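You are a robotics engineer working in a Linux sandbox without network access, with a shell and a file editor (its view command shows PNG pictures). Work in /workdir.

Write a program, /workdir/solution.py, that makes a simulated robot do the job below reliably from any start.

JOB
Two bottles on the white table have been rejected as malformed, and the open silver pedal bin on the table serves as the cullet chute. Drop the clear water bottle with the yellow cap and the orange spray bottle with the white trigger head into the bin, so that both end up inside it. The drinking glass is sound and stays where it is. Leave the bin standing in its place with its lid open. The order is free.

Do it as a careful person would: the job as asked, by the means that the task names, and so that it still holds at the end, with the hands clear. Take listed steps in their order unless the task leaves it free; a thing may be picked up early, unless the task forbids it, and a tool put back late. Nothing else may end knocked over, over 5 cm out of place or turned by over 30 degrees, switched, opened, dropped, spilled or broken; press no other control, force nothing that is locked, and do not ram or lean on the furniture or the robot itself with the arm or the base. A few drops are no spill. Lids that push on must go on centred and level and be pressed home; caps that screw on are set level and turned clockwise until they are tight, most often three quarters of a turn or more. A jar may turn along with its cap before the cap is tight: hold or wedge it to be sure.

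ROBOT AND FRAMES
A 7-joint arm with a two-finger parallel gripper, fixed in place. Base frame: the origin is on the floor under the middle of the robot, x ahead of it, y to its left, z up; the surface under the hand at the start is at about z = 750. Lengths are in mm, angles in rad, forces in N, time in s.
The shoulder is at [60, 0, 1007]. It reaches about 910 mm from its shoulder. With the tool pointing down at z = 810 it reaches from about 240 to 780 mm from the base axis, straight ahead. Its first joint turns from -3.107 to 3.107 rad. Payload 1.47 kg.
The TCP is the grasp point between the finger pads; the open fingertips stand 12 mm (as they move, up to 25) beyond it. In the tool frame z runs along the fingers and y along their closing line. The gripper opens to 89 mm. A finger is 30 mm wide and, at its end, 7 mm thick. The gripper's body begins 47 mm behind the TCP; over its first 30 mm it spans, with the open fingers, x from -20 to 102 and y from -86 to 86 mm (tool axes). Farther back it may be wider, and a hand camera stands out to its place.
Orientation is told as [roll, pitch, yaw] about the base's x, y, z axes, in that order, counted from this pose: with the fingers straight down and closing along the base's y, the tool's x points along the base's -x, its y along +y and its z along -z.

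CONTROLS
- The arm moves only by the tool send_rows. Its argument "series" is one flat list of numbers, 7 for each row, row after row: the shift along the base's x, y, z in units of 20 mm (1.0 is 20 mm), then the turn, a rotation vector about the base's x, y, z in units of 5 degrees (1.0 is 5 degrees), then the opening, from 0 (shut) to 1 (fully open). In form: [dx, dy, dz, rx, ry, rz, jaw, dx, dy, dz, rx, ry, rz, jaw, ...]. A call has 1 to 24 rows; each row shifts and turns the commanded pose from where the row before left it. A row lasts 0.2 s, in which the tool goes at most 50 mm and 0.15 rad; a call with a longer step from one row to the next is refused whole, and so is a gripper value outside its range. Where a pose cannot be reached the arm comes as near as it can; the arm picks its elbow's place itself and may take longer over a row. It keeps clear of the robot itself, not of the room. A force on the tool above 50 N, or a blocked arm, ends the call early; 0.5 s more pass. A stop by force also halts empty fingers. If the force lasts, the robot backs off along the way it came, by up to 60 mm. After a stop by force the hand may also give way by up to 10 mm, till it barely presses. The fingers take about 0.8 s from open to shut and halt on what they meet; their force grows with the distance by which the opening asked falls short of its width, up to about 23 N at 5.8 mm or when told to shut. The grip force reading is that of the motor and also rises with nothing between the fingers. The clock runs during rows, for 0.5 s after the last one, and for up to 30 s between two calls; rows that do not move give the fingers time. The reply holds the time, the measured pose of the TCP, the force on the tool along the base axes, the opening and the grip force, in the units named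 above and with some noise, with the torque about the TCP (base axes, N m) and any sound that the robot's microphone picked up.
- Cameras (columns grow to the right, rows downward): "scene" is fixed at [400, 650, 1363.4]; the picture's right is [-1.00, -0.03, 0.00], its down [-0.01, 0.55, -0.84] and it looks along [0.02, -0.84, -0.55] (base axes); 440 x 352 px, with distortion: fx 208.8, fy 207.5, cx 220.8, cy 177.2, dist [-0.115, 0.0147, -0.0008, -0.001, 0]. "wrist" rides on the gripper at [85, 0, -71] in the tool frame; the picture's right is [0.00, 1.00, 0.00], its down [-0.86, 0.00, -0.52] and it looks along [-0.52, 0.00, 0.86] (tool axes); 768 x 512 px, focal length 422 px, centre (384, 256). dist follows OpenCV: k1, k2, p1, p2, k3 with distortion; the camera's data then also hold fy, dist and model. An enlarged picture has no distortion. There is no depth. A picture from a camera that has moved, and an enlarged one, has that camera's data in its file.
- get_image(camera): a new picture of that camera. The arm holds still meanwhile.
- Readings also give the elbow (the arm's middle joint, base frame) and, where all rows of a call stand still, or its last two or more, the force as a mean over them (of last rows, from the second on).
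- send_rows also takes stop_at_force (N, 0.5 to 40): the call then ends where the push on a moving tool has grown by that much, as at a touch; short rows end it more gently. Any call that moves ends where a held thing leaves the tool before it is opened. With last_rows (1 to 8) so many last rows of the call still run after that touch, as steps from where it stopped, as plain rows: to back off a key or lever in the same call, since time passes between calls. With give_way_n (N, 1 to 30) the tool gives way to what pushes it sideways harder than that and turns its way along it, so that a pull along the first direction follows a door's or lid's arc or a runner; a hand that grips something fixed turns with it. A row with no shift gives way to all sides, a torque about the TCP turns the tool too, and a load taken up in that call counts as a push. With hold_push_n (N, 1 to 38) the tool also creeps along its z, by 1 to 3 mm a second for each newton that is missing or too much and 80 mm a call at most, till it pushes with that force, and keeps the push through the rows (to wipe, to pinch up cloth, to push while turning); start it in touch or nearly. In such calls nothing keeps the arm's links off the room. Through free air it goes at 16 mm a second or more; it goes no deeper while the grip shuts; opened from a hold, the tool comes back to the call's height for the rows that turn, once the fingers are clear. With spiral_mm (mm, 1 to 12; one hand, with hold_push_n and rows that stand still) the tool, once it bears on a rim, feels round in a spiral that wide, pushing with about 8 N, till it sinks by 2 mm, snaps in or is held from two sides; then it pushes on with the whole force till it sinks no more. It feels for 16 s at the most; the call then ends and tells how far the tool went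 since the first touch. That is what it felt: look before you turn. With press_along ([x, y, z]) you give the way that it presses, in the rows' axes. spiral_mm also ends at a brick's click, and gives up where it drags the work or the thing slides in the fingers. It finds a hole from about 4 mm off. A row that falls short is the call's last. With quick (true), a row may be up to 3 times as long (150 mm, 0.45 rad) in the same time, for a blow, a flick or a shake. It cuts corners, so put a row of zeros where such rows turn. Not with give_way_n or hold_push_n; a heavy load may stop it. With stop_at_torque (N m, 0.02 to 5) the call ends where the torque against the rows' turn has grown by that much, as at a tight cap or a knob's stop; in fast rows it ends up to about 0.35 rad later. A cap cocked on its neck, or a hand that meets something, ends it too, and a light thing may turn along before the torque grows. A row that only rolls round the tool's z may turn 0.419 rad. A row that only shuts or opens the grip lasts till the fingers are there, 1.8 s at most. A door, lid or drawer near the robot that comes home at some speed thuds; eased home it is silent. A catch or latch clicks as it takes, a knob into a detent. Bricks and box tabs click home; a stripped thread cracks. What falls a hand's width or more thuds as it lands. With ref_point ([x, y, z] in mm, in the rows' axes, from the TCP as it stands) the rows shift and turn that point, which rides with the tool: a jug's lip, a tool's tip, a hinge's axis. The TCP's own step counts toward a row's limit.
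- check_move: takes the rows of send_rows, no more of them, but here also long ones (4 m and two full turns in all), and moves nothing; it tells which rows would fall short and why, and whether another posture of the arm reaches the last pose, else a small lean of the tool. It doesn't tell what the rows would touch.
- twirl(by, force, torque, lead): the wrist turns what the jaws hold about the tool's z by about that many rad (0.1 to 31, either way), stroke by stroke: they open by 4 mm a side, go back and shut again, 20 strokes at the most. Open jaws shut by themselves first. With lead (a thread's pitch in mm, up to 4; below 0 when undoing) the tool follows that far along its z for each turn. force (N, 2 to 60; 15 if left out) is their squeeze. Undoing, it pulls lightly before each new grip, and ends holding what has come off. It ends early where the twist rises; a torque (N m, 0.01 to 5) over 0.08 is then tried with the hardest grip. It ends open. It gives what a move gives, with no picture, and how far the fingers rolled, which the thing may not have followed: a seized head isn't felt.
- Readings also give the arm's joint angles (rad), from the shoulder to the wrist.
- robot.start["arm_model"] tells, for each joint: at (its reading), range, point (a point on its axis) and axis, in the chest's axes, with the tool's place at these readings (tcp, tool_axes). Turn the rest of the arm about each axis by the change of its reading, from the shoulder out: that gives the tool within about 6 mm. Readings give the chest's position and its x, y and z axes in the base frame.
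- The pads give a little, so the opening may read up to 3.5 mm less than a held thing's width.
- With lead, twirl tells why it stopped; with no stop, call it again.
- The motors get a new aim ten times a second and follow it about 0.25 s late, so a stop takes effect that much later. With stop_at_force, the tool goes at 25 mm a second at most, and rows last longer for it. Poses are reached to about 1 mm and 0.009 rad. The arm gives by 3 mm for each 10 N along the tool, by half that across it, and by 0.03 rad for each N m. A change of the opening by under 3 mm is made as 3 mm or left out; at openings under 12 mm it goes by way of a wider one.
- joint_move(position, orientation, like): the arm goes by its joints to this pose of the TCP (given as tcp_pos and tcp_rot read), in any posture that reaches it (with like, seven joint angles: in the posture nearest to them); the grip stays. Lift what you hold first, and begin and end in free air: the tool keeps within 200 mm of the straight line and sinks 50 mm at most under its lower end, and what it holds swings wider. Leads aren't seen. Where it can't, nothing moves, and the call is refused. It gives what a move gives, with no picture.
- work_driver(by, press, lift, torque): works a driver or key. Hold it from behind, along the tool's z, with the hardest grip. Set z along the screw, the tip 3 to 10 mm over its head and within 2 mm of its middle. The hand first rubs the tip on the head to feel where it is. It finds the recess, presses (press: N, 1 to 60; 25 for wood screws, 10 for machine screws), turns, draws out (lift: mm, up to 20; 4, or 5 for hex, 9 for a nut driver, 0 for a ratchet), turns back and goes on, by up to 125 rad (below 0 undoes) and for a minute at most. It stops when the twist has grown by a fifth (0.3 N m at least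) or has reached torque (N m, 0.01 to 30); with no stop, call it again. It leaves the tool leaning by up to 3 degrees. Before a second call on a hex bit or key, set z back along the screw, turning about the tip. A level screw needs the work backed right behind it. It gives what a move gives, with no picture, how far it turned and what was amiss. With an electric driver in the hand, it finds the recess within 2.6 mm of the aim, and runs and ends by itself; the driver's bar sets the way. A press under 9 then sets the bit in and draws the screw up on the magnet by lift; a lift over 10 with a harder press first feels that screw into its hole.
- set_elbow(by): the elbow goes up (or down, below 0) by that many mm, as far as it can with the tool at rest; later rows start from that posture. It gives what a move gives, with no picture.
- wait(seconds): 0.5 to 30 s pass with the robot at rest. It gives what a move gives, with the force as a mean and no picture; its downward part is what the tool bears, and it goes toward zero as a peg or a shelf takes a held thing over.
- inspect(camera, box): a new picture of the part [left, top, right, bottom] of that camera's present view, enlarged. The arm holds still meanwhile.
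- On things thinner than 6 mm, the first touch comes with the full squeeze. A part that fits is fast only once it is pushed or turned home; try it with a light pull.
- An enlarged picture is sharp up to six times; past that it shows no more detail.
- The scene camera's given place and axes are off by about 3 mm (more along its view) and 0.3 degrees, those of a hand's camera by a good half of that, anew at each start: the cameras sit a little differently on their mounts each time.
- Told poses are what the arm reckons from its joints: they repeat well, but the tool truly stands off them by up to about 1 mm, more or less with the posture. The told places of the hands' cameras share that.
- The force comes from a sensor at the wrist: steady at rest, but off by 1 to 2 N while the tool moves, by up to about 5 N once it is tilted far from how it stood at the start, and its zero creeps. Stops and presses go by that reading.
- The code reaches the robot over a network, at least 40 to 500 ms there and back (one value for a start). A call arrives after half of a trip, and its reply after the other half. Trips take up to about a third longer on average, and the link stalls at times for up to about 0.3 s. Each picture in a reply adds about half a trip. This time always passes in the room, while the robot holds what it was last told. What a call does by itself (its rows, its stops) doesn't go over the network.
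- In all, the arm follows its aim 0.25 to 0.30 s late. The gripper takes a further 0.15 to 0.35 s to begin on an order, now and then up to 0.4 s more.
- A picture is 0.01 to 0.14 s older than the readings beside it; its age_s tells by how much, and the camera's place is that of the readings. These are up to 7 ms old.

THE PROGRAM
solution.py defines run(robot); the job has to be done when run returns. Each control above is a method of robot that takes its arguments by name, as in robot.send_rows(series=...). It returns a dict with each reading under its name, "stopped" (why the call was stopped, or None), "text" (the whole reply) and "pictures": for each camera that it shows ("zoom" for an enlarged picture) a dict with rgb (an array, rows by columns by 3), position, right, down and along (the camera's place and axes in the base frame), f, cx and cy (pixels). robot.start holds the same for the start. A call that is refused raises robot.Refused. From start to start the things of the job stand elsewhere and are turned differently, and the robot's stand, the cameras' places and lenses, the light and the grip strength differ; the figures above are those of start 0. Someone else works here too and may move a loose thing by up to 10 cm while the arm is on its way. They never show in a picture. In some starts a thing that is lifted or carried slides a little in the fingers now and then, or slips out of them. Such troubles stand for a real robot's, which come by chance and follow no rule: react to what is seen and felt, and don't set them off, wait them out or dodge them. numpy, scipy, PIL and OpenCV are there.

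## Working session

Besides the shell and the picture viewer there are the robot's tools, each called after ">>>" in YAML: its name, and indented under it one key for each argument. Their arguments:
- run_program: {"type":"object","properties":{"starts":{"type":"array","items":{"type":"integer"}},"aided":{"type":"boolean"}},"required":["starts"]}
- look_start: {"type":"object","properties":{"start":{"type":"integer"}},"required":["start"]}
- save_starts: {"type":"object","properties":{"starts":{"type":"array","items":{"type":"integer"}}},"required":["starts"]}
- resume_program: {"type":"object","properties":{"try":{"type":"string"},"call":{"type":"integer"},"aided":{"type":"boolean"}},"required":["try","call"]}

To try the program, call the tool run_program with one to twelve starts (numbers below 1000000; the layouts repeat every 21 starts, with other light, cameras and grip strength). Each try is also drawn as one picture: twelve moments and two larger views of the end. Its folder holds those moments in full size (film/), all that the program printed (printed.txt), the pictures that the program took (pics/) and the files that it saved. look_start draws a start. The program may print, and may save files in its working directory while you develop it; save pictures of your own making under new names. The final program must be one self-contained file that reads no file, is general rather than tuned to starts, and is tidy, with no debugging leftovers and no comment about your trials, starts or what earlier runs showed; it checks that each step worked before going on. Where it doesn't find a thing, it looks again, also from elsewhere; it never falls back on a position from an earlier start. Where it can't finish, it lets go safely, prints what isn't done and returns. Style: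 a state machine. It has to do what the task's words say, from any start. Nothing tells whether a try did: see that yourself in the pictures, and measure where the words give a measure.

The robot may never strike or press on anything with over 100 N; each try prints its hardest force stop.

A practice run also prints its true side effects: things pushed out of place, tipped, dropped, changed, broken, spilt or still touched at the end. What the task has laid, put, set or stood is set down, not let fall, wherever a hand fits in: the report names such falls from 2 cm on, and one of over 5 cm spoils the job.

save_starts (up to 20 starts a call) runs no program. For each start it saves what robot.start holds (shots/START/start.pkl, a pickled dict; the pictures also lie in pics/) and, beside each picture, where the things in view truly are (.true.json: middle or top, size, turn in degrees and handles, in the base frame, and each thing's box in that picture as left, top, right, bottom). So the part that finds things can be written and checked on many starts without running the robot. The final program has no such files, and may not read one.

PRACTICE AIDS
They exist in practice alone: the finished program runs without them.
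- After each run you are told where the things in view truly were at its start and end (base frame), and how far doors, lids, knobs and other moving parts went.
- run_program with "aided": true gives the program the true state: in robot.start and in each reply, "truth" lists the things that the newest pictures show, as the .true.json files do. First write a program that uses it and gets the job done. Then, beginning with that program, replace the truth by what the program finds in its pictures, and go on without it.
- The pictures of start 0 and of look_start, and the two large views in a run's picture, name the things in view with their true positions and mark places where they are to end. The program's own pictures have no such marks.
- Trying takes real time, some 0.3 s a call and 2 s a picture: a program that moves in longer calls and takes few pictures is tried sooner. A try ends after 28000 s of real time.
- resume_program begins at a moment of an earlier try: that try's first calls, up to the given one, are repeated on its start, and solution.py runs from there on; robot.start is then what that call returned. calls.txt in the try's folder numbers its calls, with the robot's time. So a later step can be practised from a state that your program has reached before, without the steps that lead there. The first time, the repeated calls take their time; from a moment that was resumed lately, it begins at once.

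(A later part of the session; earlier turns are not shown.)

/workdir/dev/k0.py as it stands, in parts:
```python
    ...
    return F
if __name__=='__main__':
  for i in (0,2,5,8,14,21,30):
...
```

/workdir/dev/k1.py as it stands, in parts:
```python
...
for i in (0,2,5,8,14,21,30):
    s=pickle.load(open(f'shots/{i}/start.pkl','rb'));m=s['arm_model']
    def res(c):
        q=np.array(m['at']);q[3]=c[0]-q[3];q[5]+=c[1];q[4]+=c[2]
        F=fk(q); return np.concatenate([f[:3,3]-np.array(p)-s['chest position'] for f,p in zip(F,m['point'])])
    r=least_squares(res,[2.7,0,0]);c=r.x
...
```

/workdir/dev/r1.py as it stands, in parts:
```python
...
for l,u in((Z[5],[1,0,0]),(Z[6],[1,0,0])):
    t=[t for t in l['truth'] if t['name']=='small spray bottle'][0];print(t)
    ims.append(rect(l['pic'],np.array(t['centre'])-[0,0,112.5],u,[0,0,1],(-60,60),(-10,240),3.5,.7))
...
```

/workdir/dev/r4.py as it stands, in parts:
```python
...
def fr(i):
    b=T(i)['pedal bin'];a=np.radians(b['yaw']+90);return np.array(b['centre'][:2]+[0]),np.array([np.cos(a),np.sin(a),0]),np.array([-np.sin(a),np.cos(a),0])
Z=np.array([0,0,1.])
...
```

View /workdir/dev/a.png

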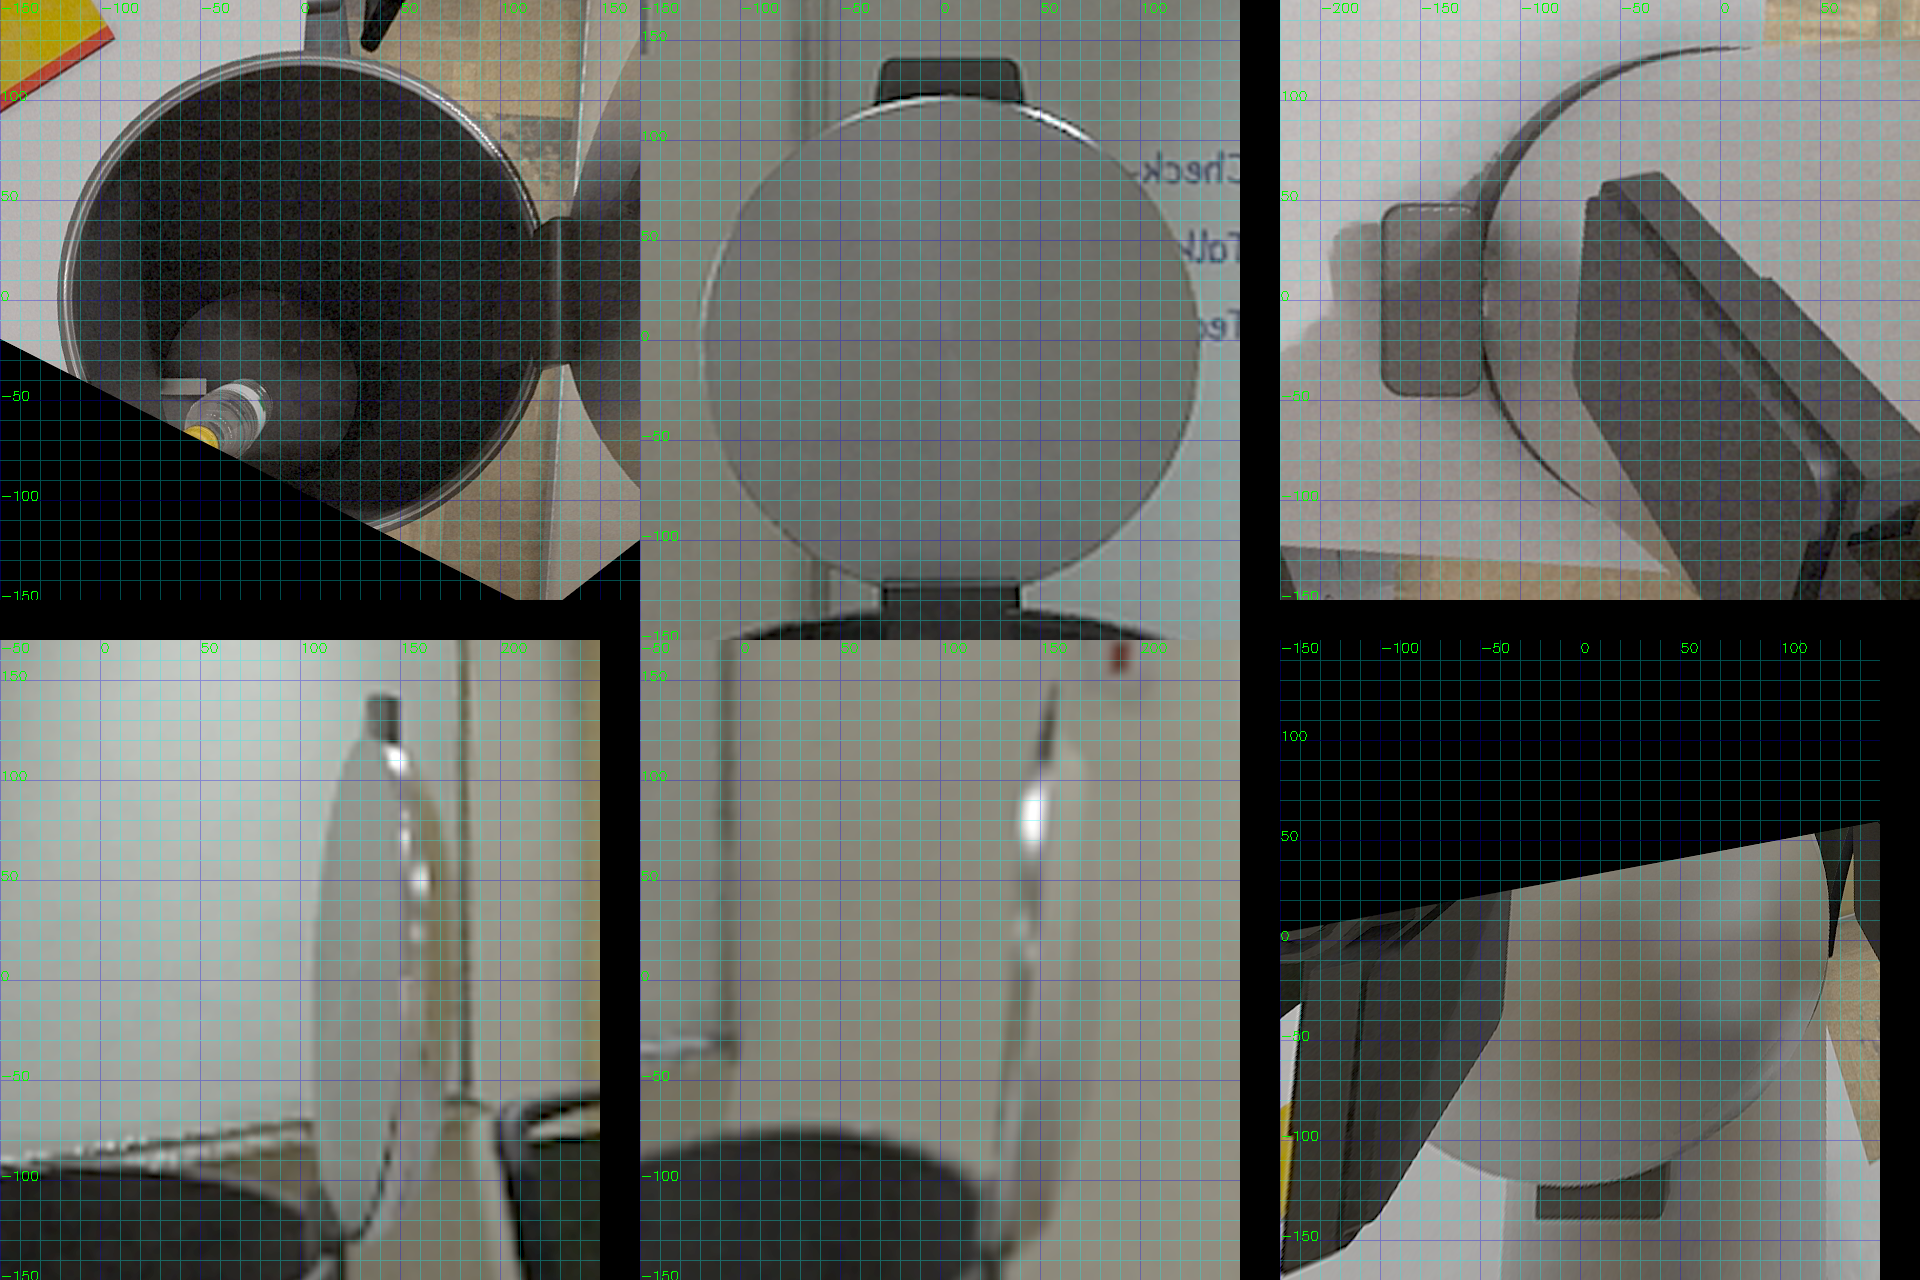

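```bash
cd /workdir; cat > dev/p1.py <<'E'
"""Drops the water bottle and the spray bottle into the open pedal bin.

The things are found by fitting their shapes to the pictures. The arm's ways are
planned with a model made of balls, round the bin and its upright lid. A state
machine (class Job, at the end) does the steps and checks each of them.
Lengths are in mm and angles in rad.
"""
from dataclasses import dataclass, field, replace

import cv2
import numpy as np
from scipy.optimize import minimize
from scipy.sparse import coo_matrix
from scipy.sparse.csgraph import dijkstra
from scipy.spatial import cKDTree
from scipy.spatial.transform import Rotation

# ------------------------------------------------------------------ geometry

UP = np.array([0.0, 0.0, 1.0])
TOOL_DOWN = np.diag([-1.0, 1.0, -1.0])
TABLE_Z = 750.0


def heading(angle):
    angle = np.asarray(angle, float)
    return np.stack([np.cos(angle), np.sin(angle), np.zeros_like(angle)], -1)


def about_z(angle):
    c, s = np.cos(angle), np.sin(angle)
    return np.array([[c, -s, 0.0], [s, c, 0.0], [0.0, 0.0, 1.0]])


def tool_axes(azimuth, lean):
    """The hand's camera is on the azimuth's side, and the fingers lean that way."""
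    c, s = np.cos(lean), np.sin(lean)
    return about_z(azimuth) @ np.array([[c, 0.0, s], [0.0, -1.0, 0.0], [s, 0.0, -c]])


def full_turn(count):
    return np.linspace(0, 2 * np.pi, count, endpoint=False)


def length(vectors):
    return np.linalg.norm(vectors, axis=-1)


def outside(*excess):
    """Signed distance to a box, from how far a point is beyond each pair of faces."""
    beyond = np.sqrt(sum(np.maximum(e, 0) ** 2 for e in excess))
    return beyond + np.minimum(np.maximum.reduce(excess), 0)


def moved_balls(balls, origin, axes):
    return np.column_stack([balls[:, :3] @ axes.T + origin, balls[:, 3]])


# -------------------------------------------------------------------- things

@dataclass(frozen=True, eq=False)
class Kind:
    """A bottle's shape: z runs up from its base and x toward the nozzle, if it has one."""
    name: str
    balls: np.ndarray


WATER = Kind("water bottle", np.array(
    [[0, 0, 24, 36], [0, 0, 55, 34], [0, 0, 85, 34], [0, 0, 115, 34], [0, 0, 145, 33],
     [0, 0, 175, 24], [0, 0, 202, 20]], float))
SPRAY = Kind("spray bottle", np.array(
    [[x, 0, z, 30] for x in (-16, 16) for z in (22, 50, 78)]
    + [[-9, 0, 108, 26], [9, 0, 108, 26], [0, 0, 140, 18], [0, 0, 170, 20], [-20, 0, 198, 26],
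       [5, 0, 208, 21], [30, 0, 208, 21], [49, 0, 212, 14], [39, 0, 180, 13], [40, 0, 160, 12]],
    float))


@dataclass(eq=False)
class Bottle:
    kind: Kind
    origin: np.ndarray
    axes: np.ndarray

    @property
    def standing(self):
        return self.axes[2, 2] > 0.9

    @property
    def middle(self):
        return self.at([0, 0, 105])

    @property
    def balls(self):
        return moved_balls(self.kind.balls, self.origin, self.axes)

    def at(self, points):
        return np.asarray(points, float) @ self.axes.T + self.origin

    def shift_from(self, other):
        return length(self.balls - other.balls).max()


@dataclass(eq=False)
class Bin:
    """The pedal bin: its foot's middle, and the direction in which its hinge lies."""
    foot: np.ndarray
    hinge: float

    INNER, OUTER, HEIGHT, FLOOR = 116.0, 125.0, 345.0, 18.0
    LID_HEIGHT, LID_TILT = 474.0, 0.07

    @property
    def rim_z(self):
        return self.foot[2] + self.HEIGHT

    def distance(self, points, hollow):
        x, y, z = np.moveaxis((points - self.foot) @ about_z(self.hinge), -1, 0)
        radius, side, rise = np.hypot(x, y), np.abs(y), z - self.LID_HEIGHT
        wall = radius - self.OUTER
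        if hollow:
            wall = np.maximum(wall, self.INNER - 2 - radius)
        depth = x - self.LID_TILT * rise
        body = outside(wall, z - self.HEIGHT - 2)
        lid = outside(np.abs(depth - 147) - 15, np.hypot(y, rise) - self.OUTER)
        tab = outside(np.abs(depth - 140) - 8, side - 38, np.abs(rise) - 146)
        hinge = outside(np.abs(x - 128) - 18, side - 38, np.abs(z - 340) - 22)
        pedal = outside(np.abs(x + 145) - 28, side - 50, z - 38)
        return np.minimum.reduce([body, lid, tab, hinge, pedal])


GLASS_RADIUS, GLASS_HEIGHT = 39.0, 92.0


# ----------------------------------------------------------------------- arm

class Arm:
    """Kinematics for many postures at once. Frames 0 to 6 are the links, 7 is the tool."""
    OFFSETS = np.array([[0, 0, 0], [0, 0, 0], [0, -293, 0], [52.5, 0, 0], [77.5, -342.5, 0],
                        [0, 0, 0], [76, 97, 0]], float)
    TWISTS = Rotation.from_euler(
        "x", [[0], [-90], [90], [90], [90], [90], [-90]], degrees=True).as_matrix()
    SIGNS = np.array([1.0, 1, 1, -1, 1, 1, 1])
    ZEROS = np.array([0, 0, 0, np.pi, 0, 0, 0])
    TOOL_LENGTH = 149.8
    FULL_OPENING = 89.0
    # Frame, place in it and radius.
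    LINK_BALLS = np.array([
        [1, 0, -60, 75, 54], [1, 0, -120, 70, 54], [1, 0, -160, 10, 56],
        [2, 0, 0, -70, 54], [2, 0, 0, -5, 56], [2, 52, -10, 0, 56],
        [3, 0, 0, 70, 50], [3, 39, -35, 65, 50], [3, 78, -65, 55, 50], [3, 78, -60, 0, 54],
        [3, 78, -110, 0, 50], [3, 78, -160, 0, 48],
        [4, 0, 0, -135, 47], [4, 0, 25, -95, 47], [4, 0, 55, -50, 46], [4, 0, 68, 0, 47],
        [5, 0, 0, 0, 48], [5, 38, 0, 0, 48], [5, 76, 0, 0, 50], [5, 38, 35, 0, 44],
        [5, 76, 45, 0, 43]], float)
    HAND_BALLS = np.array([
        [0, 0, -165, 44], [0, -55, -165, 16], [0, -18, -125, 42], [0, 18, -125, 42],
        [0, -20, -84, 41], [0, 20, -84, 41], [0, -38, -60, 22], [0, 38, -60, 22],
        [-45, 0, -90, 22], [-45, 0, -108, 22], [55, 0, -110, 14], [72, 0, -97, 12],
        [92, 0, -80, 23]], float)

    def __init__(self, start):
        model = start["arm_model"]
        self.shoulder = np.add(start["chest position"], model["point"][0])
        self.low, self.high = np.array(model["range"], float).T + [[0.12], [-0.12]]
        self.low[[3, 5]] = 0.66, -1.3
        self.high[[3, 5]] = 2.75, 2.55

    def frames(self, postures):
        angles = np.atleast_2d(postures) * self.SIGNS + self.ZEROS
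        turns = np.zeros(angles.shape + (3, 3))
        turns[..., 0, 0] = turns[..., 1, 1] = np.cos(angles)
        turns[..., 1, 0] = np.sin(angles)
        turns[..., 0, 1] = -turns[..., 1, 0]
        turns[..., 2, 2] = 1
        axes, place = np.tile(np.eye(3), (len(angles), 1, 1)), self.shoulder
        places, all_axes = [], []
        for joint in range(7):
            place = place + axes @ self.OFFSETS[joint]
            axes = axes @ self.TWISTS[joint] @ turns[:, joint]
            places.append(place)
            all_axes.append(axes)
        places.append(place + self.TOOL_LENGTH * axes[:, :, 2])
        return np.stack(places, 1), np.stack(all_axes + [axes], 1)

    def tool(self, postures):
        places, axes = self.frames(postures)
        return places[:, 7], axes[:, 7]

    def azimuth(self, points):
        offset = np.asarray(points) - self.shoulder
        return np.arctan2(offset[..., 1], offset[..., 0])

    def jacobian(self, places, axes):
        spin = axes[:, :7, :, 2] * self.SIGNS[:, None]
        shift = np.cross(spin, (places[:, 7:] - places[:, :7]) / 300)
        return np.concatenate([shift, spin], 2).transpose(0, 2, 1)

    def corrected(self, postures, jacobian, error, pull=0.0):
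        """One damped step toward no error; the pull acts as far as the task leaves it free."""
        pull = np.broadcast_to(pull, postures.shape)
        back = jacobian.transpose(0, 2, 1)
        rest = error[..., None] - jacobian @ pull[..., None]
        damped = jacobian @ back + 2e-4 * np.eye(error.shape[1])
        step = pull + (back @ np.linalg.solve(damped, rest))[..., 0]
        step *= 0.35 / np.maximum(np.abs(step).max(1, keepdims=True), 0.35)
        return np.clip(postures + step, self.low, self.high)

    def solve(self, points, axes, seeds, rounds=8, settling=0):
        """Postures near the seeds for these tool poses, and which of them get there."""
        postures = seeds = np.atleast_2d(seeds)
        for done in range(rounds):
            places, frames = self.frames(postures)
            turn = Rotation.from_matrix(axes @ frames[:, 7].transpose(0, 2, 1)).as_rotvec()
            error = np.hstack([(points - places[:, 7]) / 300, turn])
            pull = (seeds - postures) * [0, 0, 0.5, 0, 0.25, 0, 0] * (done < settling)
            postures = self.corrected(postures, self.jacobian(places, frames), error, pull)
        return postures, length(error) < 0.004

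    def reach(self, points, axes, swivel=0.0):
        """Postures with the elbow up, or swivelled aside, for these tool poses."""
        seeds = np.tile([0.0, 0.15, 0.0, 1.6, 0.0, 0.0, 0.0], (len(points), 1))
        toward = self.azimuth(points - 250 * axes[:, :, 2])
        seeds[:, 0], seeds[:, 2] = toward + swivel, -swivel
        outward = (axes[:, :, 2] * heading(toward)).sum(1)
        seeds[:, 5] = 1.4 - np.arctan2(outward, -axes[:, 2, 2])
        wanted = np.einsum("nij,ni->nj", self.tool(seeds)[1], axes[:, :, 1])
        seeds[:, 6] = np.arctan2(-wanted[:, 0], wanted[:, 1])
        return self.solve(points, axes, np.clip(seeds, self.low, self.high), 22, 15)

    def levelled(self, postures, up):
        """The nearest postures in which the tool's direction `up` points upward."""
        for _ in range(8):
            places, frames = self.frames(postures)
            error = np.cross(frames[:, 7] @ up, UP)[:, :2]
            postures = self.corrected(postures, self.jacobian(places, frames)[:, 3:5], error)
        return postures

    def strain(self, postures):
        """How awkward postures are: twisted, near a joint's end or nearly singular."""
        room = np.minimum(postures - self.low, self.high - postures)
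        weakest = np.linalg.svd(self.jacobian(*self.frames(postures)), compute_uv=False)[:, -1]
        return (postures ** 2 @ [0, 0, 0.2, 0, 0.15, 0, 0.04]
                + 3 * np.maximum(0.3 - room, 0).sum(1) + 12 * np.maximum(0.2 - weakest, 0))

    def hand_balls(self, opening):
        half, ahead = opening / 2, 13 * (1 - (opening / self.FULL_OPENING) ** 2)
        finger = np.array(
            [[x, half + 5, ahead + z, 12] for x in (-7, 7) for z in (3, -14)]
            + [[0, half + 14, ahead - 34, 19], [0, 44 + 0.74 * half, -38 - half / 2, 15]])
        return np.vstack([self.HAND_BALLS, finger, finger * [1, -1, 1, 1]])

    def balls(self, postures, tool_balls):
        """Centres and radii of the links' balls, followed by those that ride with the tool."""
        places, axes = self.frames(postures)
        groups = [(link, self.LINK_BALLS[self.LINK_BALLS[:, 0] == link, 1:4])
                  for link in range(1, 6)] + [(7, tool_balls[:, :3])]
        centres = [places[:, link, None] + local @ axes[:, link].transpose(0, 2, 1)
                   for link, local in groups]
        return np.concatenate(centres, 1), np.r_[self.LINK_BALLS[:, 4], tool_balls[:, 3]]


# ------------------------------------------------------------------ planning

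NO_BALLS = np.zeros((0, 4))
MARGIN = 14.0       # the least room that a plan leaves to anything
COMFORT = 50.0      # the room that it leaves where it can
STANDOFF = 75.0     # the straight last stretch to a grasp
SWIVELS = (0.0, -0.9, 0.9)


@dataclass(eq=False)
class Hold:
    """How a bottle sits in the shut hand."""
    balls: np.ndarray   # in the tool frame
    width: float
    lean: float         # the tool's lean at which the bottle's axis is vertical
    hanging: bool       # held by its top, so that it has to stay vertical

    @property
    def up(self):
        return tool_axes(0, self.lean)[2]

    @property
    def release_opening(self):
        return min(self.width + 36, Arm.FULL_OPENING)


@dataclass(eq=False)
class Grasp:
    point: np.ndarray
    axes: np.ndarray
    hold: Hold
    cost: float


@dataclass(eq=False)
class Space:
    """What the arm, with its load, has to keep clear of."""
    arm: Arm
    bin: Bin = None
    things: np.ndarray = field(default_factory=NO_BALLS.copy)
    opening: float = Arm.FULL_OPENING
    hold: Hold = None
    floor: float = TABLE_Z + GLASS_HEIGHT
    into_bin: bool = False

    def clearance(self, postures):
        postures = np.atleast_2d(postures)
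        return np.concatenate([self.least_room(postures[i:i + 1500])
                               for i in range(0, max(len(postures), 1), 1500)])

    def least_room(self, postures):
        load = self.hold.balls if self.hold else NO_BALLS
        centres, radii = self.arm.balls(
            postures, np.vstack([self.arm.hand_balls(self.opening), load]))
        x, y, z = np.moveaxis(centres - self.arm.shoulder, -1, 0)
        spread = np.hypot(x, y)
        mast = np.hypot(x + 165, y - 172) - 45
        mast_head = np.sqrt((x + 125) ** 2 + (y - 150) ** 2 + (z - 550) ** 2) - 105
        if self.bin:
            tall = self.bin.distance(centres, self.into_bin)
        else:
            tall = outside(265 - spread, centres[..., 2] - TABLE_Z - 620)
        room = np.minimum.reduce([mast, mast_head, tall, centres[..., 2] - self.floor])
        for ball in self.things:
            room = np.minimum(room, length(centres - ball[:3]) - ball[3])
        far = np.s_[:, np.argmax(Arm.LINK_BALLS[:, 0] == 5):]
        room[far] = np.minimum(room[far], outside(spread[far] - 135, z[far] - 70))
        for near in range(7):
            room[far] = np.minimum(
                room[far], length(centres[far] - centres[:, near, None]) - radii[near])
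        return (room - radii).min(1)


def crowding(clearance):
    return (np.maximum(COMFORT - clearance, 0) / (COMFORT - MARGIN)) ** 2


def make_grasp(bottle, spot, azimuth, lean, width, cost, upright_lean=None):
    point, axes = bottle.at(spot), tool_axes(azimuth, lean)
    hold = Hold(moved_balls(bottle.balls, -point @ axes, axes.T), width,
                lean if upright_lean is None else upright_lean, upright_lean is None)
    return Grasp(point, axes, hold, cost)


def turned_grasp(grasp, bottle, angle, cost):
    """The same grasp from another side of a standing bottle."""
    turn = about_z(angle)
    return Grasp(bottle.origin + turn @ (grasp.point - bottle.origin), turn @ grasp.axes,
                 grasp.hold, grasp.cost + cost)


def grasps_for(bottle):
    """Standing bottles are taken by cap or head, clear of the trigger; lying ones by the body."""
    grasps = []
    if not bottle.standing:
        to_top = np.arctan2(bottle.axes[1, 2], bottle.axes[0, 2])
        # The spray head is wider than the jaws, so it has to leave them first.
        ends, height, width = (((0, np.pi), 100, 63) if bottle.kind is WATER
                               else ((np.pi,), 70, 82))
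        for end in ends:
            for lean in np.radians([-30, -15, 0, 15]):
                grasps.append(make_grasp(bottle, [0, 0, height], to_top + end, lean, width,
                                         abs(lean) + 0.2 * end, np.pi / 2 + lean))
        return grasps
    nozzle = np.arctan2(bottle.axes[1, 0], bottle.axes[0, 0])
    for lean in np.radians([0, 15, 30, 45, 60, 72, 84]):
        cost = 2 * max(lean - 0.9, 0)
        if bottle.kind is WATER:
            grasp = make_grasp(bottle, [0, 0, 207], 0, lean, 31, cost)
            grasps += [turned_grasp(grasp, bottle, angle, 0) for angle in full_turn(24)]
            continue
        for side, ahead in ((0, -2), (np.pi, np.interp(lean, [0.5, 0.8, 1.3], [0, 11, 20]))):
            grasp = make_grasp(bottle, [ahead, 0, 213], nozzle + side, lean, 24, cost + ahead / 40)
            # Jaws that come askew turn the head into line as they shut.
            grasps += [turned_grasp(grasp, bottle, angle, 5 * abs(angle))
                       for angle in np.radians([0, -15, 15, -30, 30])]
    return grasps


@dataclass(eq=False)
class Pick:
    grasp: Grasp
    hover: np.ndarray
    before: np.ndarray
    lifted: np.ndarray
    cost: float


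def plan_picks(space, bottle):
    """The ways to take a bottle. The space holds the other things only."""
    arm = space.arm
    grasps = [grasp for grasp in grasps_for(bottle) for _ in SWIVELS]
    points, axes = np.array([g.point for g in grasps]), np.array([g.axes for g in grasps])
    at, good = arm.reach(points, axes, np.resize(SWIVELS, len(grasps)))
    cost = np.array([g.cost for g in grasps]) + arm.strain(at)
    room = space.clearance(at)

    def follow(postures, start, end):
        nonlocal good, room
        for share in (0.25, 0.5, 0.75, 1.0):
            onward, reached = arm.solve(start + share * (end - start), axes, postures)
            good = good & reached & (np.abs(onward - postures).max(1) < 0.45)
            room = np.minimum(room, space.clearance(onward))
            postures = onward
        return postures

    standoffs = points - STANDOFF * axes[:, :, 2]
    before = follow(at, points, standoffs)
    inward = -heading(arm.azimuth(points))
    hover = follow(before, standoffs, standoffs + 80 * UP + 25 * inward)
    lifted = follow(at, points, points + (GLASS_HEIGHT + 38) * UP)
    cost += 0.5 * (arm.strain(before) + arm.strain(lifted)) + 2 * crowding(room)
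    return [Pick(grasps[i], hover[i], before[i], lifted[i], cost[i])
            for i in np.flatnonzero(good & (room > (MARGIN if bottle.standing else 4)))]


@dataclass(eq=False)
class Drop:
    way: np.ndarray     # postures from over the rim straight down to where the hand opens
    cost: float


def plan_drops(space, hold, contents):
    """The ways to lower a held bottle into the bin: deep, by the wall and beside the contents."""
    arm, pail = space.arm, space.bin
    points, axes, cost = [], [], []
    for azimuth in arm.azimuth(pail.foot) + np.radians(np.arange(-120, 121, 20)):
        frame = tool_axes(azimuth, hold.lean)
        balls = moved_balls(hold.balls, 0, frame)
        lowest, highest = (balls[:, :3] - balls[:, 3:]).min(0), (balls[:, :3] + balls[:, 3:]).max(0)
        underside = np.r_[(lowest + highest)[:2] / 2, lowest[2]]
        for side in heading(full_turn(10)):
            for offset in (62, 54, 46, 38):
                point = pail.foot + offset * side + (Bin.HEIGHT + 32) * UP - underside
                flat = (balls[:, :3] + point)[:, :2]
                if (length(flat - pail.foot[:2]) + balls[:, 3]).max() < Bin.INNER - 3 - MARGIN:
                    points.append(point)
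                    axes.append(frame)
                    cost.append(landing_cost(flat, balls[:, 3], contents) - offset / 60)
                    break
    points, axes, cost = (np.repeat(v, len(SWIVELS), 0) for v in (points, axes, cost))
    postures, good = arm.reach(points, axes, np.resize(SWIVELS, len(points)))
    inside = replace(space, hold=hold, opening=hold.release_opening, into_bin=True,
                     floor=TABLE_Z + Bin.FLOOR - 10, things=np.vstack([space.things, contents]))
    good[good] = inside.clearance(postures[good]) > MARGIN + 4
    points, axes, cost, postures = points[good], axes[good], cost[good], postures[good]
    if not len(points):
        return []
    bare = replace(inside, hold=None)
    room = bare.clearance(postures)
    levels, costs = [postures], [2 * crowding(room) + arm.strain(postures)]
    going = np.ones(len(points), bool)
    for depth in range(30, 361, 30):
        lower, reached = arm.solve(points - depth * UP, axes, levels[-1])
        going &= reached & (np.abs(lower - levels[-1]).max(1) < 0.4)
        going[going] = inside.clearance(lower[going]) > MARGIN
        room = np.minimum(room, bare.clearance(lower))
        fall = (360 - depth) / 80 + max(90 - depth, 0) / 20
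        levels.append(lower)
        costs.append(np.where(going, costs[0] + 2 * crowding(room) + fall, np.inf))
    levels, costs = np.stack(levels, 1), np.stack(costs[1:], 1) + cost[:, None]
    return [Drop(levels[i, :costs[i].argmin() + 2], costs[i].min())
            for i in np.flatnonzero(np.isfinite(costs.min(1)))]


def landing_cost(centres, radii, contents):
    """Grows with the height of what lies under or close beside a falling bottle."""
    if not len(contents):
        return 0.0
    gap = (length(contents[:, None, :2] - centres) - radii).min(1)
    return (np.clip(1 - gap / 70, 0, 1.3) * (contents[:, 2] - TABLE_Z + 60)).max() / 35


def plan_route(space, start, goal):
    """Postures that lead from start to goal with the joints moving evenly, and their cost."""
    arm, rng = space.arm, np.random.default_rng(0)
    up = space.hold.up if space.hold and space.hold.hanging else None
    need = min(MARGIN + 6, space.clearance([start, goal]).min() - 2)

    def leg_costs(starts, ends):
        spans = length(ends - starts)
        counts = np.ceil(spans / 0.05).astype(int) + 1
        leg = np.repeat(np.arange(len(spans)), counts)
        first = np.cumsum(counts) - counts
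        share = (np.arange(len(leg)) - first[leg] + 0.5) / counts[leg]
        postures = starts[leg] + share[:, None] * (ends - starts)[leg]
        room = space.clearance(postures)
        rate = np.where(room > need, 1 + 6 * crowding(room), np.inf)
        if space.hold:
            points, axes = arm.tool(postures)
            rate += detour(points, *arm.tool([start, goal])[0]) / 60
            if up is not None:
                tilt = np.arccos(np.clip(axes[:, 2] @ up, -1, 1))
                rate += np.where(tilt < 0.12, 10 * tilt, np.inf)
        return 0.12 + spans * np.add.reduceat(rate, first) / counts

    def best_through(kept, samples):
        samples = np.clip(samples, arm.low, arm.high)
        if up is not None:
            samples = arm.levelled(samples, up)
        nodes = np.vstack([start, goal, *kept, samples[space.clearance(samples) > need]])
        near = cKDTree(nodes).query(nodes, min(9, len(nodes)))[1]
        chain = [0, *range(2, 2 + len(kept)), 1]
        pairs = {(min(i, j), max(i, j)) for i, row in enumerate(near) for j in row if i != j}
        pairs |= {(i, j) for i in chain for j in chain if i < j}
        a, b = np.array(sorted(pairs)).T
        costs = leg_costs(nodes[a], nodes[b])
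        free = np.isfinite(costs)
        graph = coo_matrix((costs[free], (a[free], b[free])), (len(nodes),) * 2)
        total, onward = dijkstra(graph.tocsr(), False, 1, return_predecessors=True)
        way = [0]
        while onward[way[-1]] >= 0:
            way.append(onward[way[-1]])
        return nodes[way], total[0]

    def scattered(way, count, spread):
        at = rng.random(count) * (len(way) - 1)
        on_way = np.column_stack([np.interp(at, range(len(way)), joint) for joint in way.T])
        return on_way + rng.normal(size=(count, 7)) * spread * rng.random((count, 1))

    way = np.array([start, goal])
    cost = leg_costs(way[:1], way[1:])[0]
    if cost < 0.4 + 1.3 * length(goal - start):
        return way, cost
    for count, spread in ((120, 0.4), (350, 0.7), (800, 1.0)):
        samples = scattered(np.array([start, goal]), count, spread)
        drawn_in = rng.random((count, 1)) ** 2 * [0, 1, 1, 1, 1, 1, 0]
        way, cost = best_through([], samples + drawn_in * ([0, -0.55, 0, 1.3, 0, 1.5, 0] - samples))
        if np.isfinite(cost):
            break
    else:
        return None, np.inf
    for spread in (0.35, 0.2, 0.1):
        way, cost = best_through(way[1:-1], scattered(way, 70, spread))
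    return way, cost


def plan_carry(space, hold, start, drops):
    """The best of the drops that a route leads to: (cost, route, drop), or None."""
    loaded = replace(space, hold=hold, opening=hold.width)
    ranked = sorted(drops, key=lambda drop: drop.cost + 0.5 * length(drop.way[0] - start))
    tried, found = [], []
    for drop in ranked:
        if len(tried) == 4 or len(found) == 2:
            break
        if all(length(drop.way[0] - other) > 0.7 for other in tried):
            tried.append(drop.way[0])
            route, cost = plan_route(loaded, start, drop.way[0])
            if route is not None:
                found.append((drop.cost + 0.25 * cost, route, drop))
    return min(found, key=lambda plan: plan[0], default=None)


def plan_pick(space, bottle, contents):
    """The best way to take a bottle from which it can also be brought into the bin."""
    picks = plan_picks(space, bottle)
    drops, ranked = {}, []
    for pick in sorted(picks, key=lambda pick: pick.cost):
        hold = pick.grasp.hold
        if hold not in drops:
            drops[hold] = plan_drops(space, hold, contents)
        if drops[hold]:
            onward = min(d.cost + 0.5 * length(d.way[0] - pick.lifted) for d in drops[hold])
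            ranked.append(replace(pick, cost=pick.cost + onward))
    tried = []
    for pick in sorted(ranked, key=lambda pick: pick.cost):
        if len(tried) < 5 and all(length(pick.lifted - other) > 0.4 for other in tried):
            tried.append(pick.lifted)
            if plan_carry(space, pick.grasp.hold, pick.lifted, drops[pick.grasp.hold]):
                return pick
    return None


E
cat > dev/truth.py <<'E'
import json,pickle,numpy as np
def things(i):
    D={}
    for c in('scene','wrist'):
        for t in json.load(open(f'/workdir/shots/{i}/pics/000_{c}.true.json'))['things']: D[t['name']]=t
    return D
def start(i): return pickle.load(open(f'/workdir/shots/{i}/start.pkl','rb'))
E
cat > dev/t1.py <<'E'
import sys,time;sys.path.insert(0,'dev')
from p1 import *
from truth import *
np.set_printoptions(precision=2,suppress=True,linewidth=200)
def mk(T):
    b=T['pedal bin'];pail=Bin(np.r_[b['centre'][:2],750.],np.radians(b['yaw']+90))
    w=Bottle(WATER,np.r_[T['water bottle']['centre'][:2],750.],np.eye(3))
    s=T['small spray bottle'];a=np.radians(s['yaw']+180)
    return pail,w,Bottle(SPRAY,np.r_[s['centre'][:2],750.]-8.3*heading(a),about_z(a))
if __name__=='__main__':
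  for i in map(int,sys.argv[1:]):
    arm=Arm(start(i));pail,w,s=mk(things(i))
    for b,o in((w,s),(s,w)):
        t=time.time();sp=Space(arm,pail,o.balls);p=plan_pick(sp,b,NO_BALLS);t1=time.time()-t
        if p is None: print(i,b.kind.name,'NONE',len(plan_picks(sp,b)));continue
        h=p.grasp.hold;c,route,d=plan_carry(sp,h,p.lifted,plan_drops(sp,h,NO_BALLS))
        dense=np.vstack([np.linspace(a,b_,20) for a,b_ in zip(route,route[1:])])
        print(i,b.kind.name[:5],f'lean {np.degrees(h.lean):.0f} gc {p.grasp.cost:.1f} cost {p.cost:.1f} carry {c:.1f} n{len(route)} room {replace(sp,hold=h,opening=h.width).clearance(dense[10:]).min():.0f} depth {30*len(d.way)-30} t {t1:.0f}',p.before,d.way[-1],flush=True)
E
export OMP_NUM_THREADS=1; (python3 dev/t1.py 0 2 3 4 5 6 7 8 9 10 > /tmp/a &  python3 dev/t1.py 11 12 13 14 15 16 17 18 19 20 > /tmp/b; wait); cat /tmp/a /tmp/b
```

```text
Traceback (most recent call last):
  File "/workdir/dev/t1.py", line 14, in <module>
    t=time.time();sp=Space(arm,pail,o.balls);p=plan_pick(sp,b,NO_BALLS);t1=time.time()-t
                                               ~~~~~~~~~^^^^^^^^^^^^^^^
  File "/workdir/dev/p1.py", line 570, in plan_pick
    if plan_carry(space, pick.grasp.hold, pick.lifted, drops[pick.grasp.hold]):
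       ~~~~~~~~~~^^^^^^^^^^^^^^^^^^^^^^^^^^^^^^^^^^^^^^^^^^^^^^^^^^^^^^^^^^^^^
  File "/workdir/dev/p1.py", line 549, in plan_carry
    route, cost = plan_route(loaded, start, drop.way[0])
                  ~~~~~~~~~~^^^^^^^^^^^^^^^^^^^^^^^^^^^^
  File "/workdir/dev/p1.py", line 523, in plan_route
    cost = leg_costs(way[:1], way[1:])[0]
           ~~~~~~~~~^^^^^^^^^^^^^^^^^^
  File "/workdir/dev/p1.py", line 492, in leg_costs
    rate += detour(points, *arm.tool([start, goal])[0]) / 60
            ^^^^^^
NameError: name 'detour' is not defined
Traceback (most recent call last):
  File "/workdir/dev/t1.py", line 14, in <module>
    t=time.time();sp=Space(arm,pail,o.balls);p=plan_pick(sp,b,NO_BALLS);t1=time.time()-t
                                               ~~~~~~~~~^^^^^^^^^^^^^^^
  File "/workdir/dev/p1.py", line 570, in plan_pick
    if plan_carry(space, pick.grasp.hold, pick.lifted, drops[pick.grasp.hold]):
       ~~~~~~~~~~^^^^^^^^^^^^^^^^^^^^^^^^^^^^^^^^^^^^^^^^^^^^^^^^^^^^^^^^^^^^^
  File "/workdir/dev/p1.py", line 549, in plan_carry
    route, cost = plan_route(loaded, start, drop.way[0])
                  ~~~~~~~~~~^^^^^^^^^^^^^^^^^^^^^^^^^^^^
  File "/workdir/dev/p1.py", line 523, in plan_route
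    cost = leg_costs(way[:1], way[1:])[0]
           ~~~~~~~~~^^^^^^^^^^^^^^^^^^
  File "/workdir/dev/p1.py", line 492, in leg_costs
    rate += detour(points, *arm.tool([start, goal])[0]) / 60
            ^^^^^^
NameError: name 'detour' is not defined
```

```bash
cd /workdir; python3 - <<'E'
s=open('dev/p1.py').read()
s=s.replace('''def moved_balls(''','''def detour(points, start, end):
    """How far points lie, seen from above, from the straight way between two others."""
    way, offsets = (end - start)[:2], (points - start)[:, :2]
    share = np.clip(offsets @ way / (way @ way + 1), 0, 1)
    return length(offsets - share[:, None] * way)


def moved_balls(''',1)
open('dev/p1.py','w').write(s)
E
export OMP_NUM_THREADS=1; (python3 dev/t1.py 0 2 3 4 5 6 7 8 9 10 > /tmp/a &  python3 dev/t1.py 11 12 13 14 15 16 17 18 19 20 > /tmp/b; wait); cat /tmp/a /tmp/b
```

```text
0 water lean 15 gc 0.0 cost 2.1 carry 2.1 n5 room 30 depth 180 t 6 [ 0.97 -0.29  0.03  2.24 -0.13  0.97  0.53] [-0.2  -0.43 -0.01  1.96 -0.14  1.39  0.56]
0 spray lean 30 gc -0.1 cost 1.7 carry 1.5 n4 room 30 depth 330 t 5 [ 1.06  0.18 -0.03  1.72 -0.54  1.28  1.74] [-0.31 -0.33 -0.01  2.37 -0.53  0.79  1.11]
2 water lean 30 gc 0.0 cost 3.4 carry 3.2 n4 room 30 depth 90 t 3 [ 0.92  0.07 -0.06  1.99 -0.29  0.6   0.54] [-0.22 -0.2   0.01  1.6   0.3   1.31 -0.62]
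2 spray lean 30 gc -0.1 cost 3.3 carry 3.3 n5 room 30 depth 90 t 3 [ 1.07  0.41 -0.03  1.53 -0.08  0.69  0.18] [-0.22 -0.23  0.    1.62  0.3   1.32 -0.62]
3 water lean 30 gc 0.0 cost 2.6 carry 3.2 n6 room 29 depth 180 t 7 [-0.19 -0.36 -0.11  2.39  0.48  0.8  -1.1 ] [-0.95 -0.22  0.    1.91  0.07  0.94 -0.13]
3 spray lean 45 gc 0.3 cost 3.1 carry 4.1 n12 room 30 depth 180 t 7 [ 0.38  0.37 -0.16  1.62 -0.81  1.1   1.69] [-0.96 -0.25 -0.01  2.09  0.18  0.54 -0.25]
4 water lean 30 gc 0.0 cost 1.8 carry 1.9 n4 room 28 depth 180 t 5 [-0.01  0.36  0.06  1.62  0.15  0.66 -0.32] [-0.81 -0.23  0.    1.92  0.01  0.93 -0.03]
4 spray lean 45 gc -0.1 cost 1.9 carry 1.8 n4 room 30 depth 240 t 4 [ 0.33  0.53 -0.15  1.53 -0.18  0.31  0.33] [-0.78 -0.04 -0.    2.04 -0.02  0.35  0.03]
5 water lean 45 gc 0.0 cost 2.3 carry 1.7 n5 room 30 depth 330 t 5 [ 0.64  0.1   0.03  1.92 -0.71  1.52  2.17] [ 0.42 -0.51 -0.68  2.53 -1.26  0.57  1.31]
5 spray lean 30 gc -0.1 cost 1.6 carry 1.3 n4 room 30 depth 330 t 6 [ 0.4   0.12  0.03  1.82  0.56  1.14 -1.56] [-0.31 -0.46 -0.03  2.52  0.32  0.62 -0.61]
6 water lean 30 gc 0.0 cost 1.8 carry 2.1 n5 room 30 depth 180 t 5 [ 0.97  0.   -0.03  2.08 -0.15  0.54  0.27] [ 0.17 -0.51  0.    2.15 -0.01  0.98  0.03]
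6 spray lean 45 gc 1.3 cost 3.9 carry 3.2 n7 room 22 depth 240 t 3 [ 1.05  0.55 -0.11  1.28 -0.64  1.69  2.07] [ 0.27 -0.24  0.01  2.14 -0.79  0.82  1.26]
7 water lean 30 gc 0.0 cost 2.1 carry 2.0 n4 room 30 depth 180 t 4 [ 0.65 -0.01  0.01  2.   -0.58  1.01  1.46] [ 0.22 -0.36 -0.01  1.98 -0.46  1.25  1.07]
7 spray lean 30 gc -0.1 cost 1.9 carry 1.6 n6 room 30 depth 330 t 4 [ 0.36  0.42  0.08  1.37  0.48  1.5  -1.89] [-0.07 -0.18 -0.    2.3  -0.01  0.5   0.01]
8 water lean 30 gc 0.0 cost 1.9 carry 1.8 n4 room 30 depth 210 t 5 [ 0.66 -0.31 -0.02  2.4   0.13  0.53 -0.23] [ 0.41 -0.89 -0.6   2.31 -0.45  1.1  -0.03]
8 spray lean 45 gc 2.9 cost 5.8 carry 2.0 n6 room 30 depth 240 t 3 [ 0.51  0.66  0.27  1.24  0.64  0.93 -1.35] [ 0.46 -0.68 -0.76  2.42 -0.43  0.5  -0.06]
9 water lean 30 gc 0.0 cost 2.9 carry 3.3 n7 room 30 depth 180 t 7 [ 1.02  0.5   0.06  1.41  0.14  0.73 -0.32] [ 0.8  -0.66 -0.65  2.1  -0.53  1.09  0.32]
9 spray lean 30 gc 2.6 cost 5.3 carry 3.4 n6 room 23 depth 180 t 6 [ 0.68  0.58  0.14  1.18  0.45  1.27 -1.43] [-0.18 -0.34  0.    2.01  0.09  0.96 -0.18]
10 water lean 30 gc 0.0 cost 2.2 carry 1.9 n3 room 30 depth 180 t 5 [ 0.32 -0.36 -0.13  2.35  0.52  0.96 -1.37] [-0.25 -0.39 -0.    2.04  0.26  1.03 -0.55]
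10 spray lean 45 gc -0.1 cost 2.2 carry 1.8 n5 room 30 depth 240 t 6 [ 1.26  0.39 -0.12  1.56 -0.77  1.33  1.86] [ 0.07 -0.12 -0.05  2.02 -0.8   0.84  1.28]
11 water lean 45 gc 0.0 cost 2.9 carry 3.4 n9 room 23 depth 180 t 6 [-0.   -0.18 -0.12  2.21  0.58  1.63 -2.33] [-0.95 -0.03  0.07  1.82  0.58  0.74 -0.86]
11 spray lean 45 gc -0.1 cost 3.7 carry 3.8 n7 room 30 depth 180 t 6 [ 1.17  0.02 -0.02  2.07 -0.94  0.94  1.7 ] [-0.92 -0.05  0.06  1.83  0.57  0.73 -0.83]
12 water lean 30 gc 0.0 cost 2.2 carry 2.0 n5 room 30 depth 180 t 5 [ 0.36 -0.38  0.14  2.36 -0.52  1.06  1.51] [ 0.46 -0.7  -0.58  2.11 -0.74  1.27  0.83]
12 spray lean 30 gc -0.1 cost 1.9 carry 1.6 n6 room 30 depth 330 t 6 [ 1.2   0.22 -0.05  1.68 -0.54  1.21  1.62] [-0.41 -0.2  -0.02  2.29 -0.36  0.59  0.64]
13 water lean 30 gc 0.0 cost 2.7 carry 2.0 n5 room 30 depth 180 t 3 [ 0.75  0.44  0.07  1.49  0.15  0.7  -0.33] [ 0.21 -0.4   0.    2.07 -0.1   0.96  0.19]
13 spray lean 30 gc 1.3 cost 3.7 carry 2.0 n5 room 28 depth 330 t 4 [ 0.66  0.49  0.13  1.31  0.48  1.24 -1.47] [ 0.05 -0.16  0.    2.28  0.01  0.5  -0.01]
14 water lean 30 gc 0.0 cost 2.2 carry 1.9 n3 room 29 depth 180 t 5 [ 0.73 -0.35  0.13  2.35 -0.52  0.97  1.38] [ 0.12 -0.48  0.02  2.11 -0.29  1.07  0.63]
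14 spray lean 30 gc 0.0 cost 1.6 carry 1.7 n3 room 30 depth 240 t 3 [ 0.7   0.02 -0.01  2.05 -0.06  0.55  0.1 ] [-0.06 -0.46 -0.    2.28  0.    0.8  -0.01]
15 water lean 30 gc 0.0 cost 3.8 carry 3.7 n8 room 29 depth 120 t 5 [ 0.84  0.14 -0.01  1.79 -0.55  1.28  1.78] [-0.26 -0.23  0.01  1.72  0.31  1.22 -0.64]
15 spray lean 45 gc -0.1 cost 4.3 carry 3.3 n7 room 30 depth 150 t 3 [ 1.23  0.69 -0.22  1.12 -0.66  1.35  1.67] [-0.39 -0.17  0.03  1.81  0.74  1.16 -1.25]
16 water lean 30 gc 0.0 cost 3.1 carry 4.2 n7 room 27 depth 180 t 10 [ 0.22 -0.36  0.15  2.31 -0.49  1.28  1.83] [ 0.11 -0.68 -0.64  2.12 -0.51  1.09  0.26]
16 spray lean 30 gc 0.0 cost 2.9 carry 3.9 n9 room 30 depth 180 t 9 [ 0.48  0.13 -0.02  1.71  0.32  1.71 -2.49] [ 0.12 -0.67 -0.65  2.1  -0.51  1.09  0.26]
17 water lean 30 gc 0.0 cost 2.4 carry 2.0 n3 room 30 depth 180 t 4 [ 0.64 -0.1   0.06  2.08 -0.56  1.18  1.71] [ 0.23 -0.45  0.01  2.05 -0.45  1.27  1.08]
17 spray lean 30 gc -0.1 cost 1.3 carry 1.3 n3 room 30 depth 330 t 3 [ 0.78  0.44 -0.11  1.46 -0.28  0.8   0.67] [ 0.08 -0.2  -0.05  2.25 -0.54  0.78  1.12]
18 water lean 45 gc 0.0 cost 2.8 carry 2.2 n5 room 30 depth 180 t 4 [ 1.58  0.14  0.02  1.86 -0.65  1.62  2.26] [ 0.47 -0.08 -0.08  1.81 -0.77  1.09  1.3 ]
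18 spray lean 45 gc -0.1 cost 3.0 carry 2.6 n5 room 30 depth 180 t 3 [ 1.09  0.13  0.03  1.86 -0.65  1.62  2.24] [ 0.44 -0.1  -0.07  1.83 -0.76  1.07  1.27]
19 water lean 45 gc 0.0 cost 3.8 carry 4.8 n6 room 28 depth 90 t 4 [-0.4   0.09 -0.13  2.04 -0.96  0.64  1.48] [-1.28  0.04  0.02  1.53  0.11  0.8  -0.16]
19 spray lean 60 gc 0.7 cost 4.0 carry 4.2 n7 room 26 depth 180 t 6 [-1.98  0.59  1.63  2.48  0.07 -0.24 -0.75] [-1.47  0.09  0.14  1.78  1.01  0.52 -1.23]
20 water lean 30 gc 0.0 cost 3.3 carry 3.7 n11 room 24 depth 180 t 7 [ 1.02  0.06 -0.06  1.97 -0.48  0.76  1.  ] [ 0.33 -0.29 -0.02  1.94 -0.39  1.12  0.84]
20 spray lean 30 gc -0.1 cost 2.3 carry 3.2 n7 room 30 depth 330 t 6 [ 1.35  0.23 -0.04  1.65 -0.53  1.34  1.79] [ 0.25 -0.12  0.    2.23  0.02  0.5  -0.03]
```

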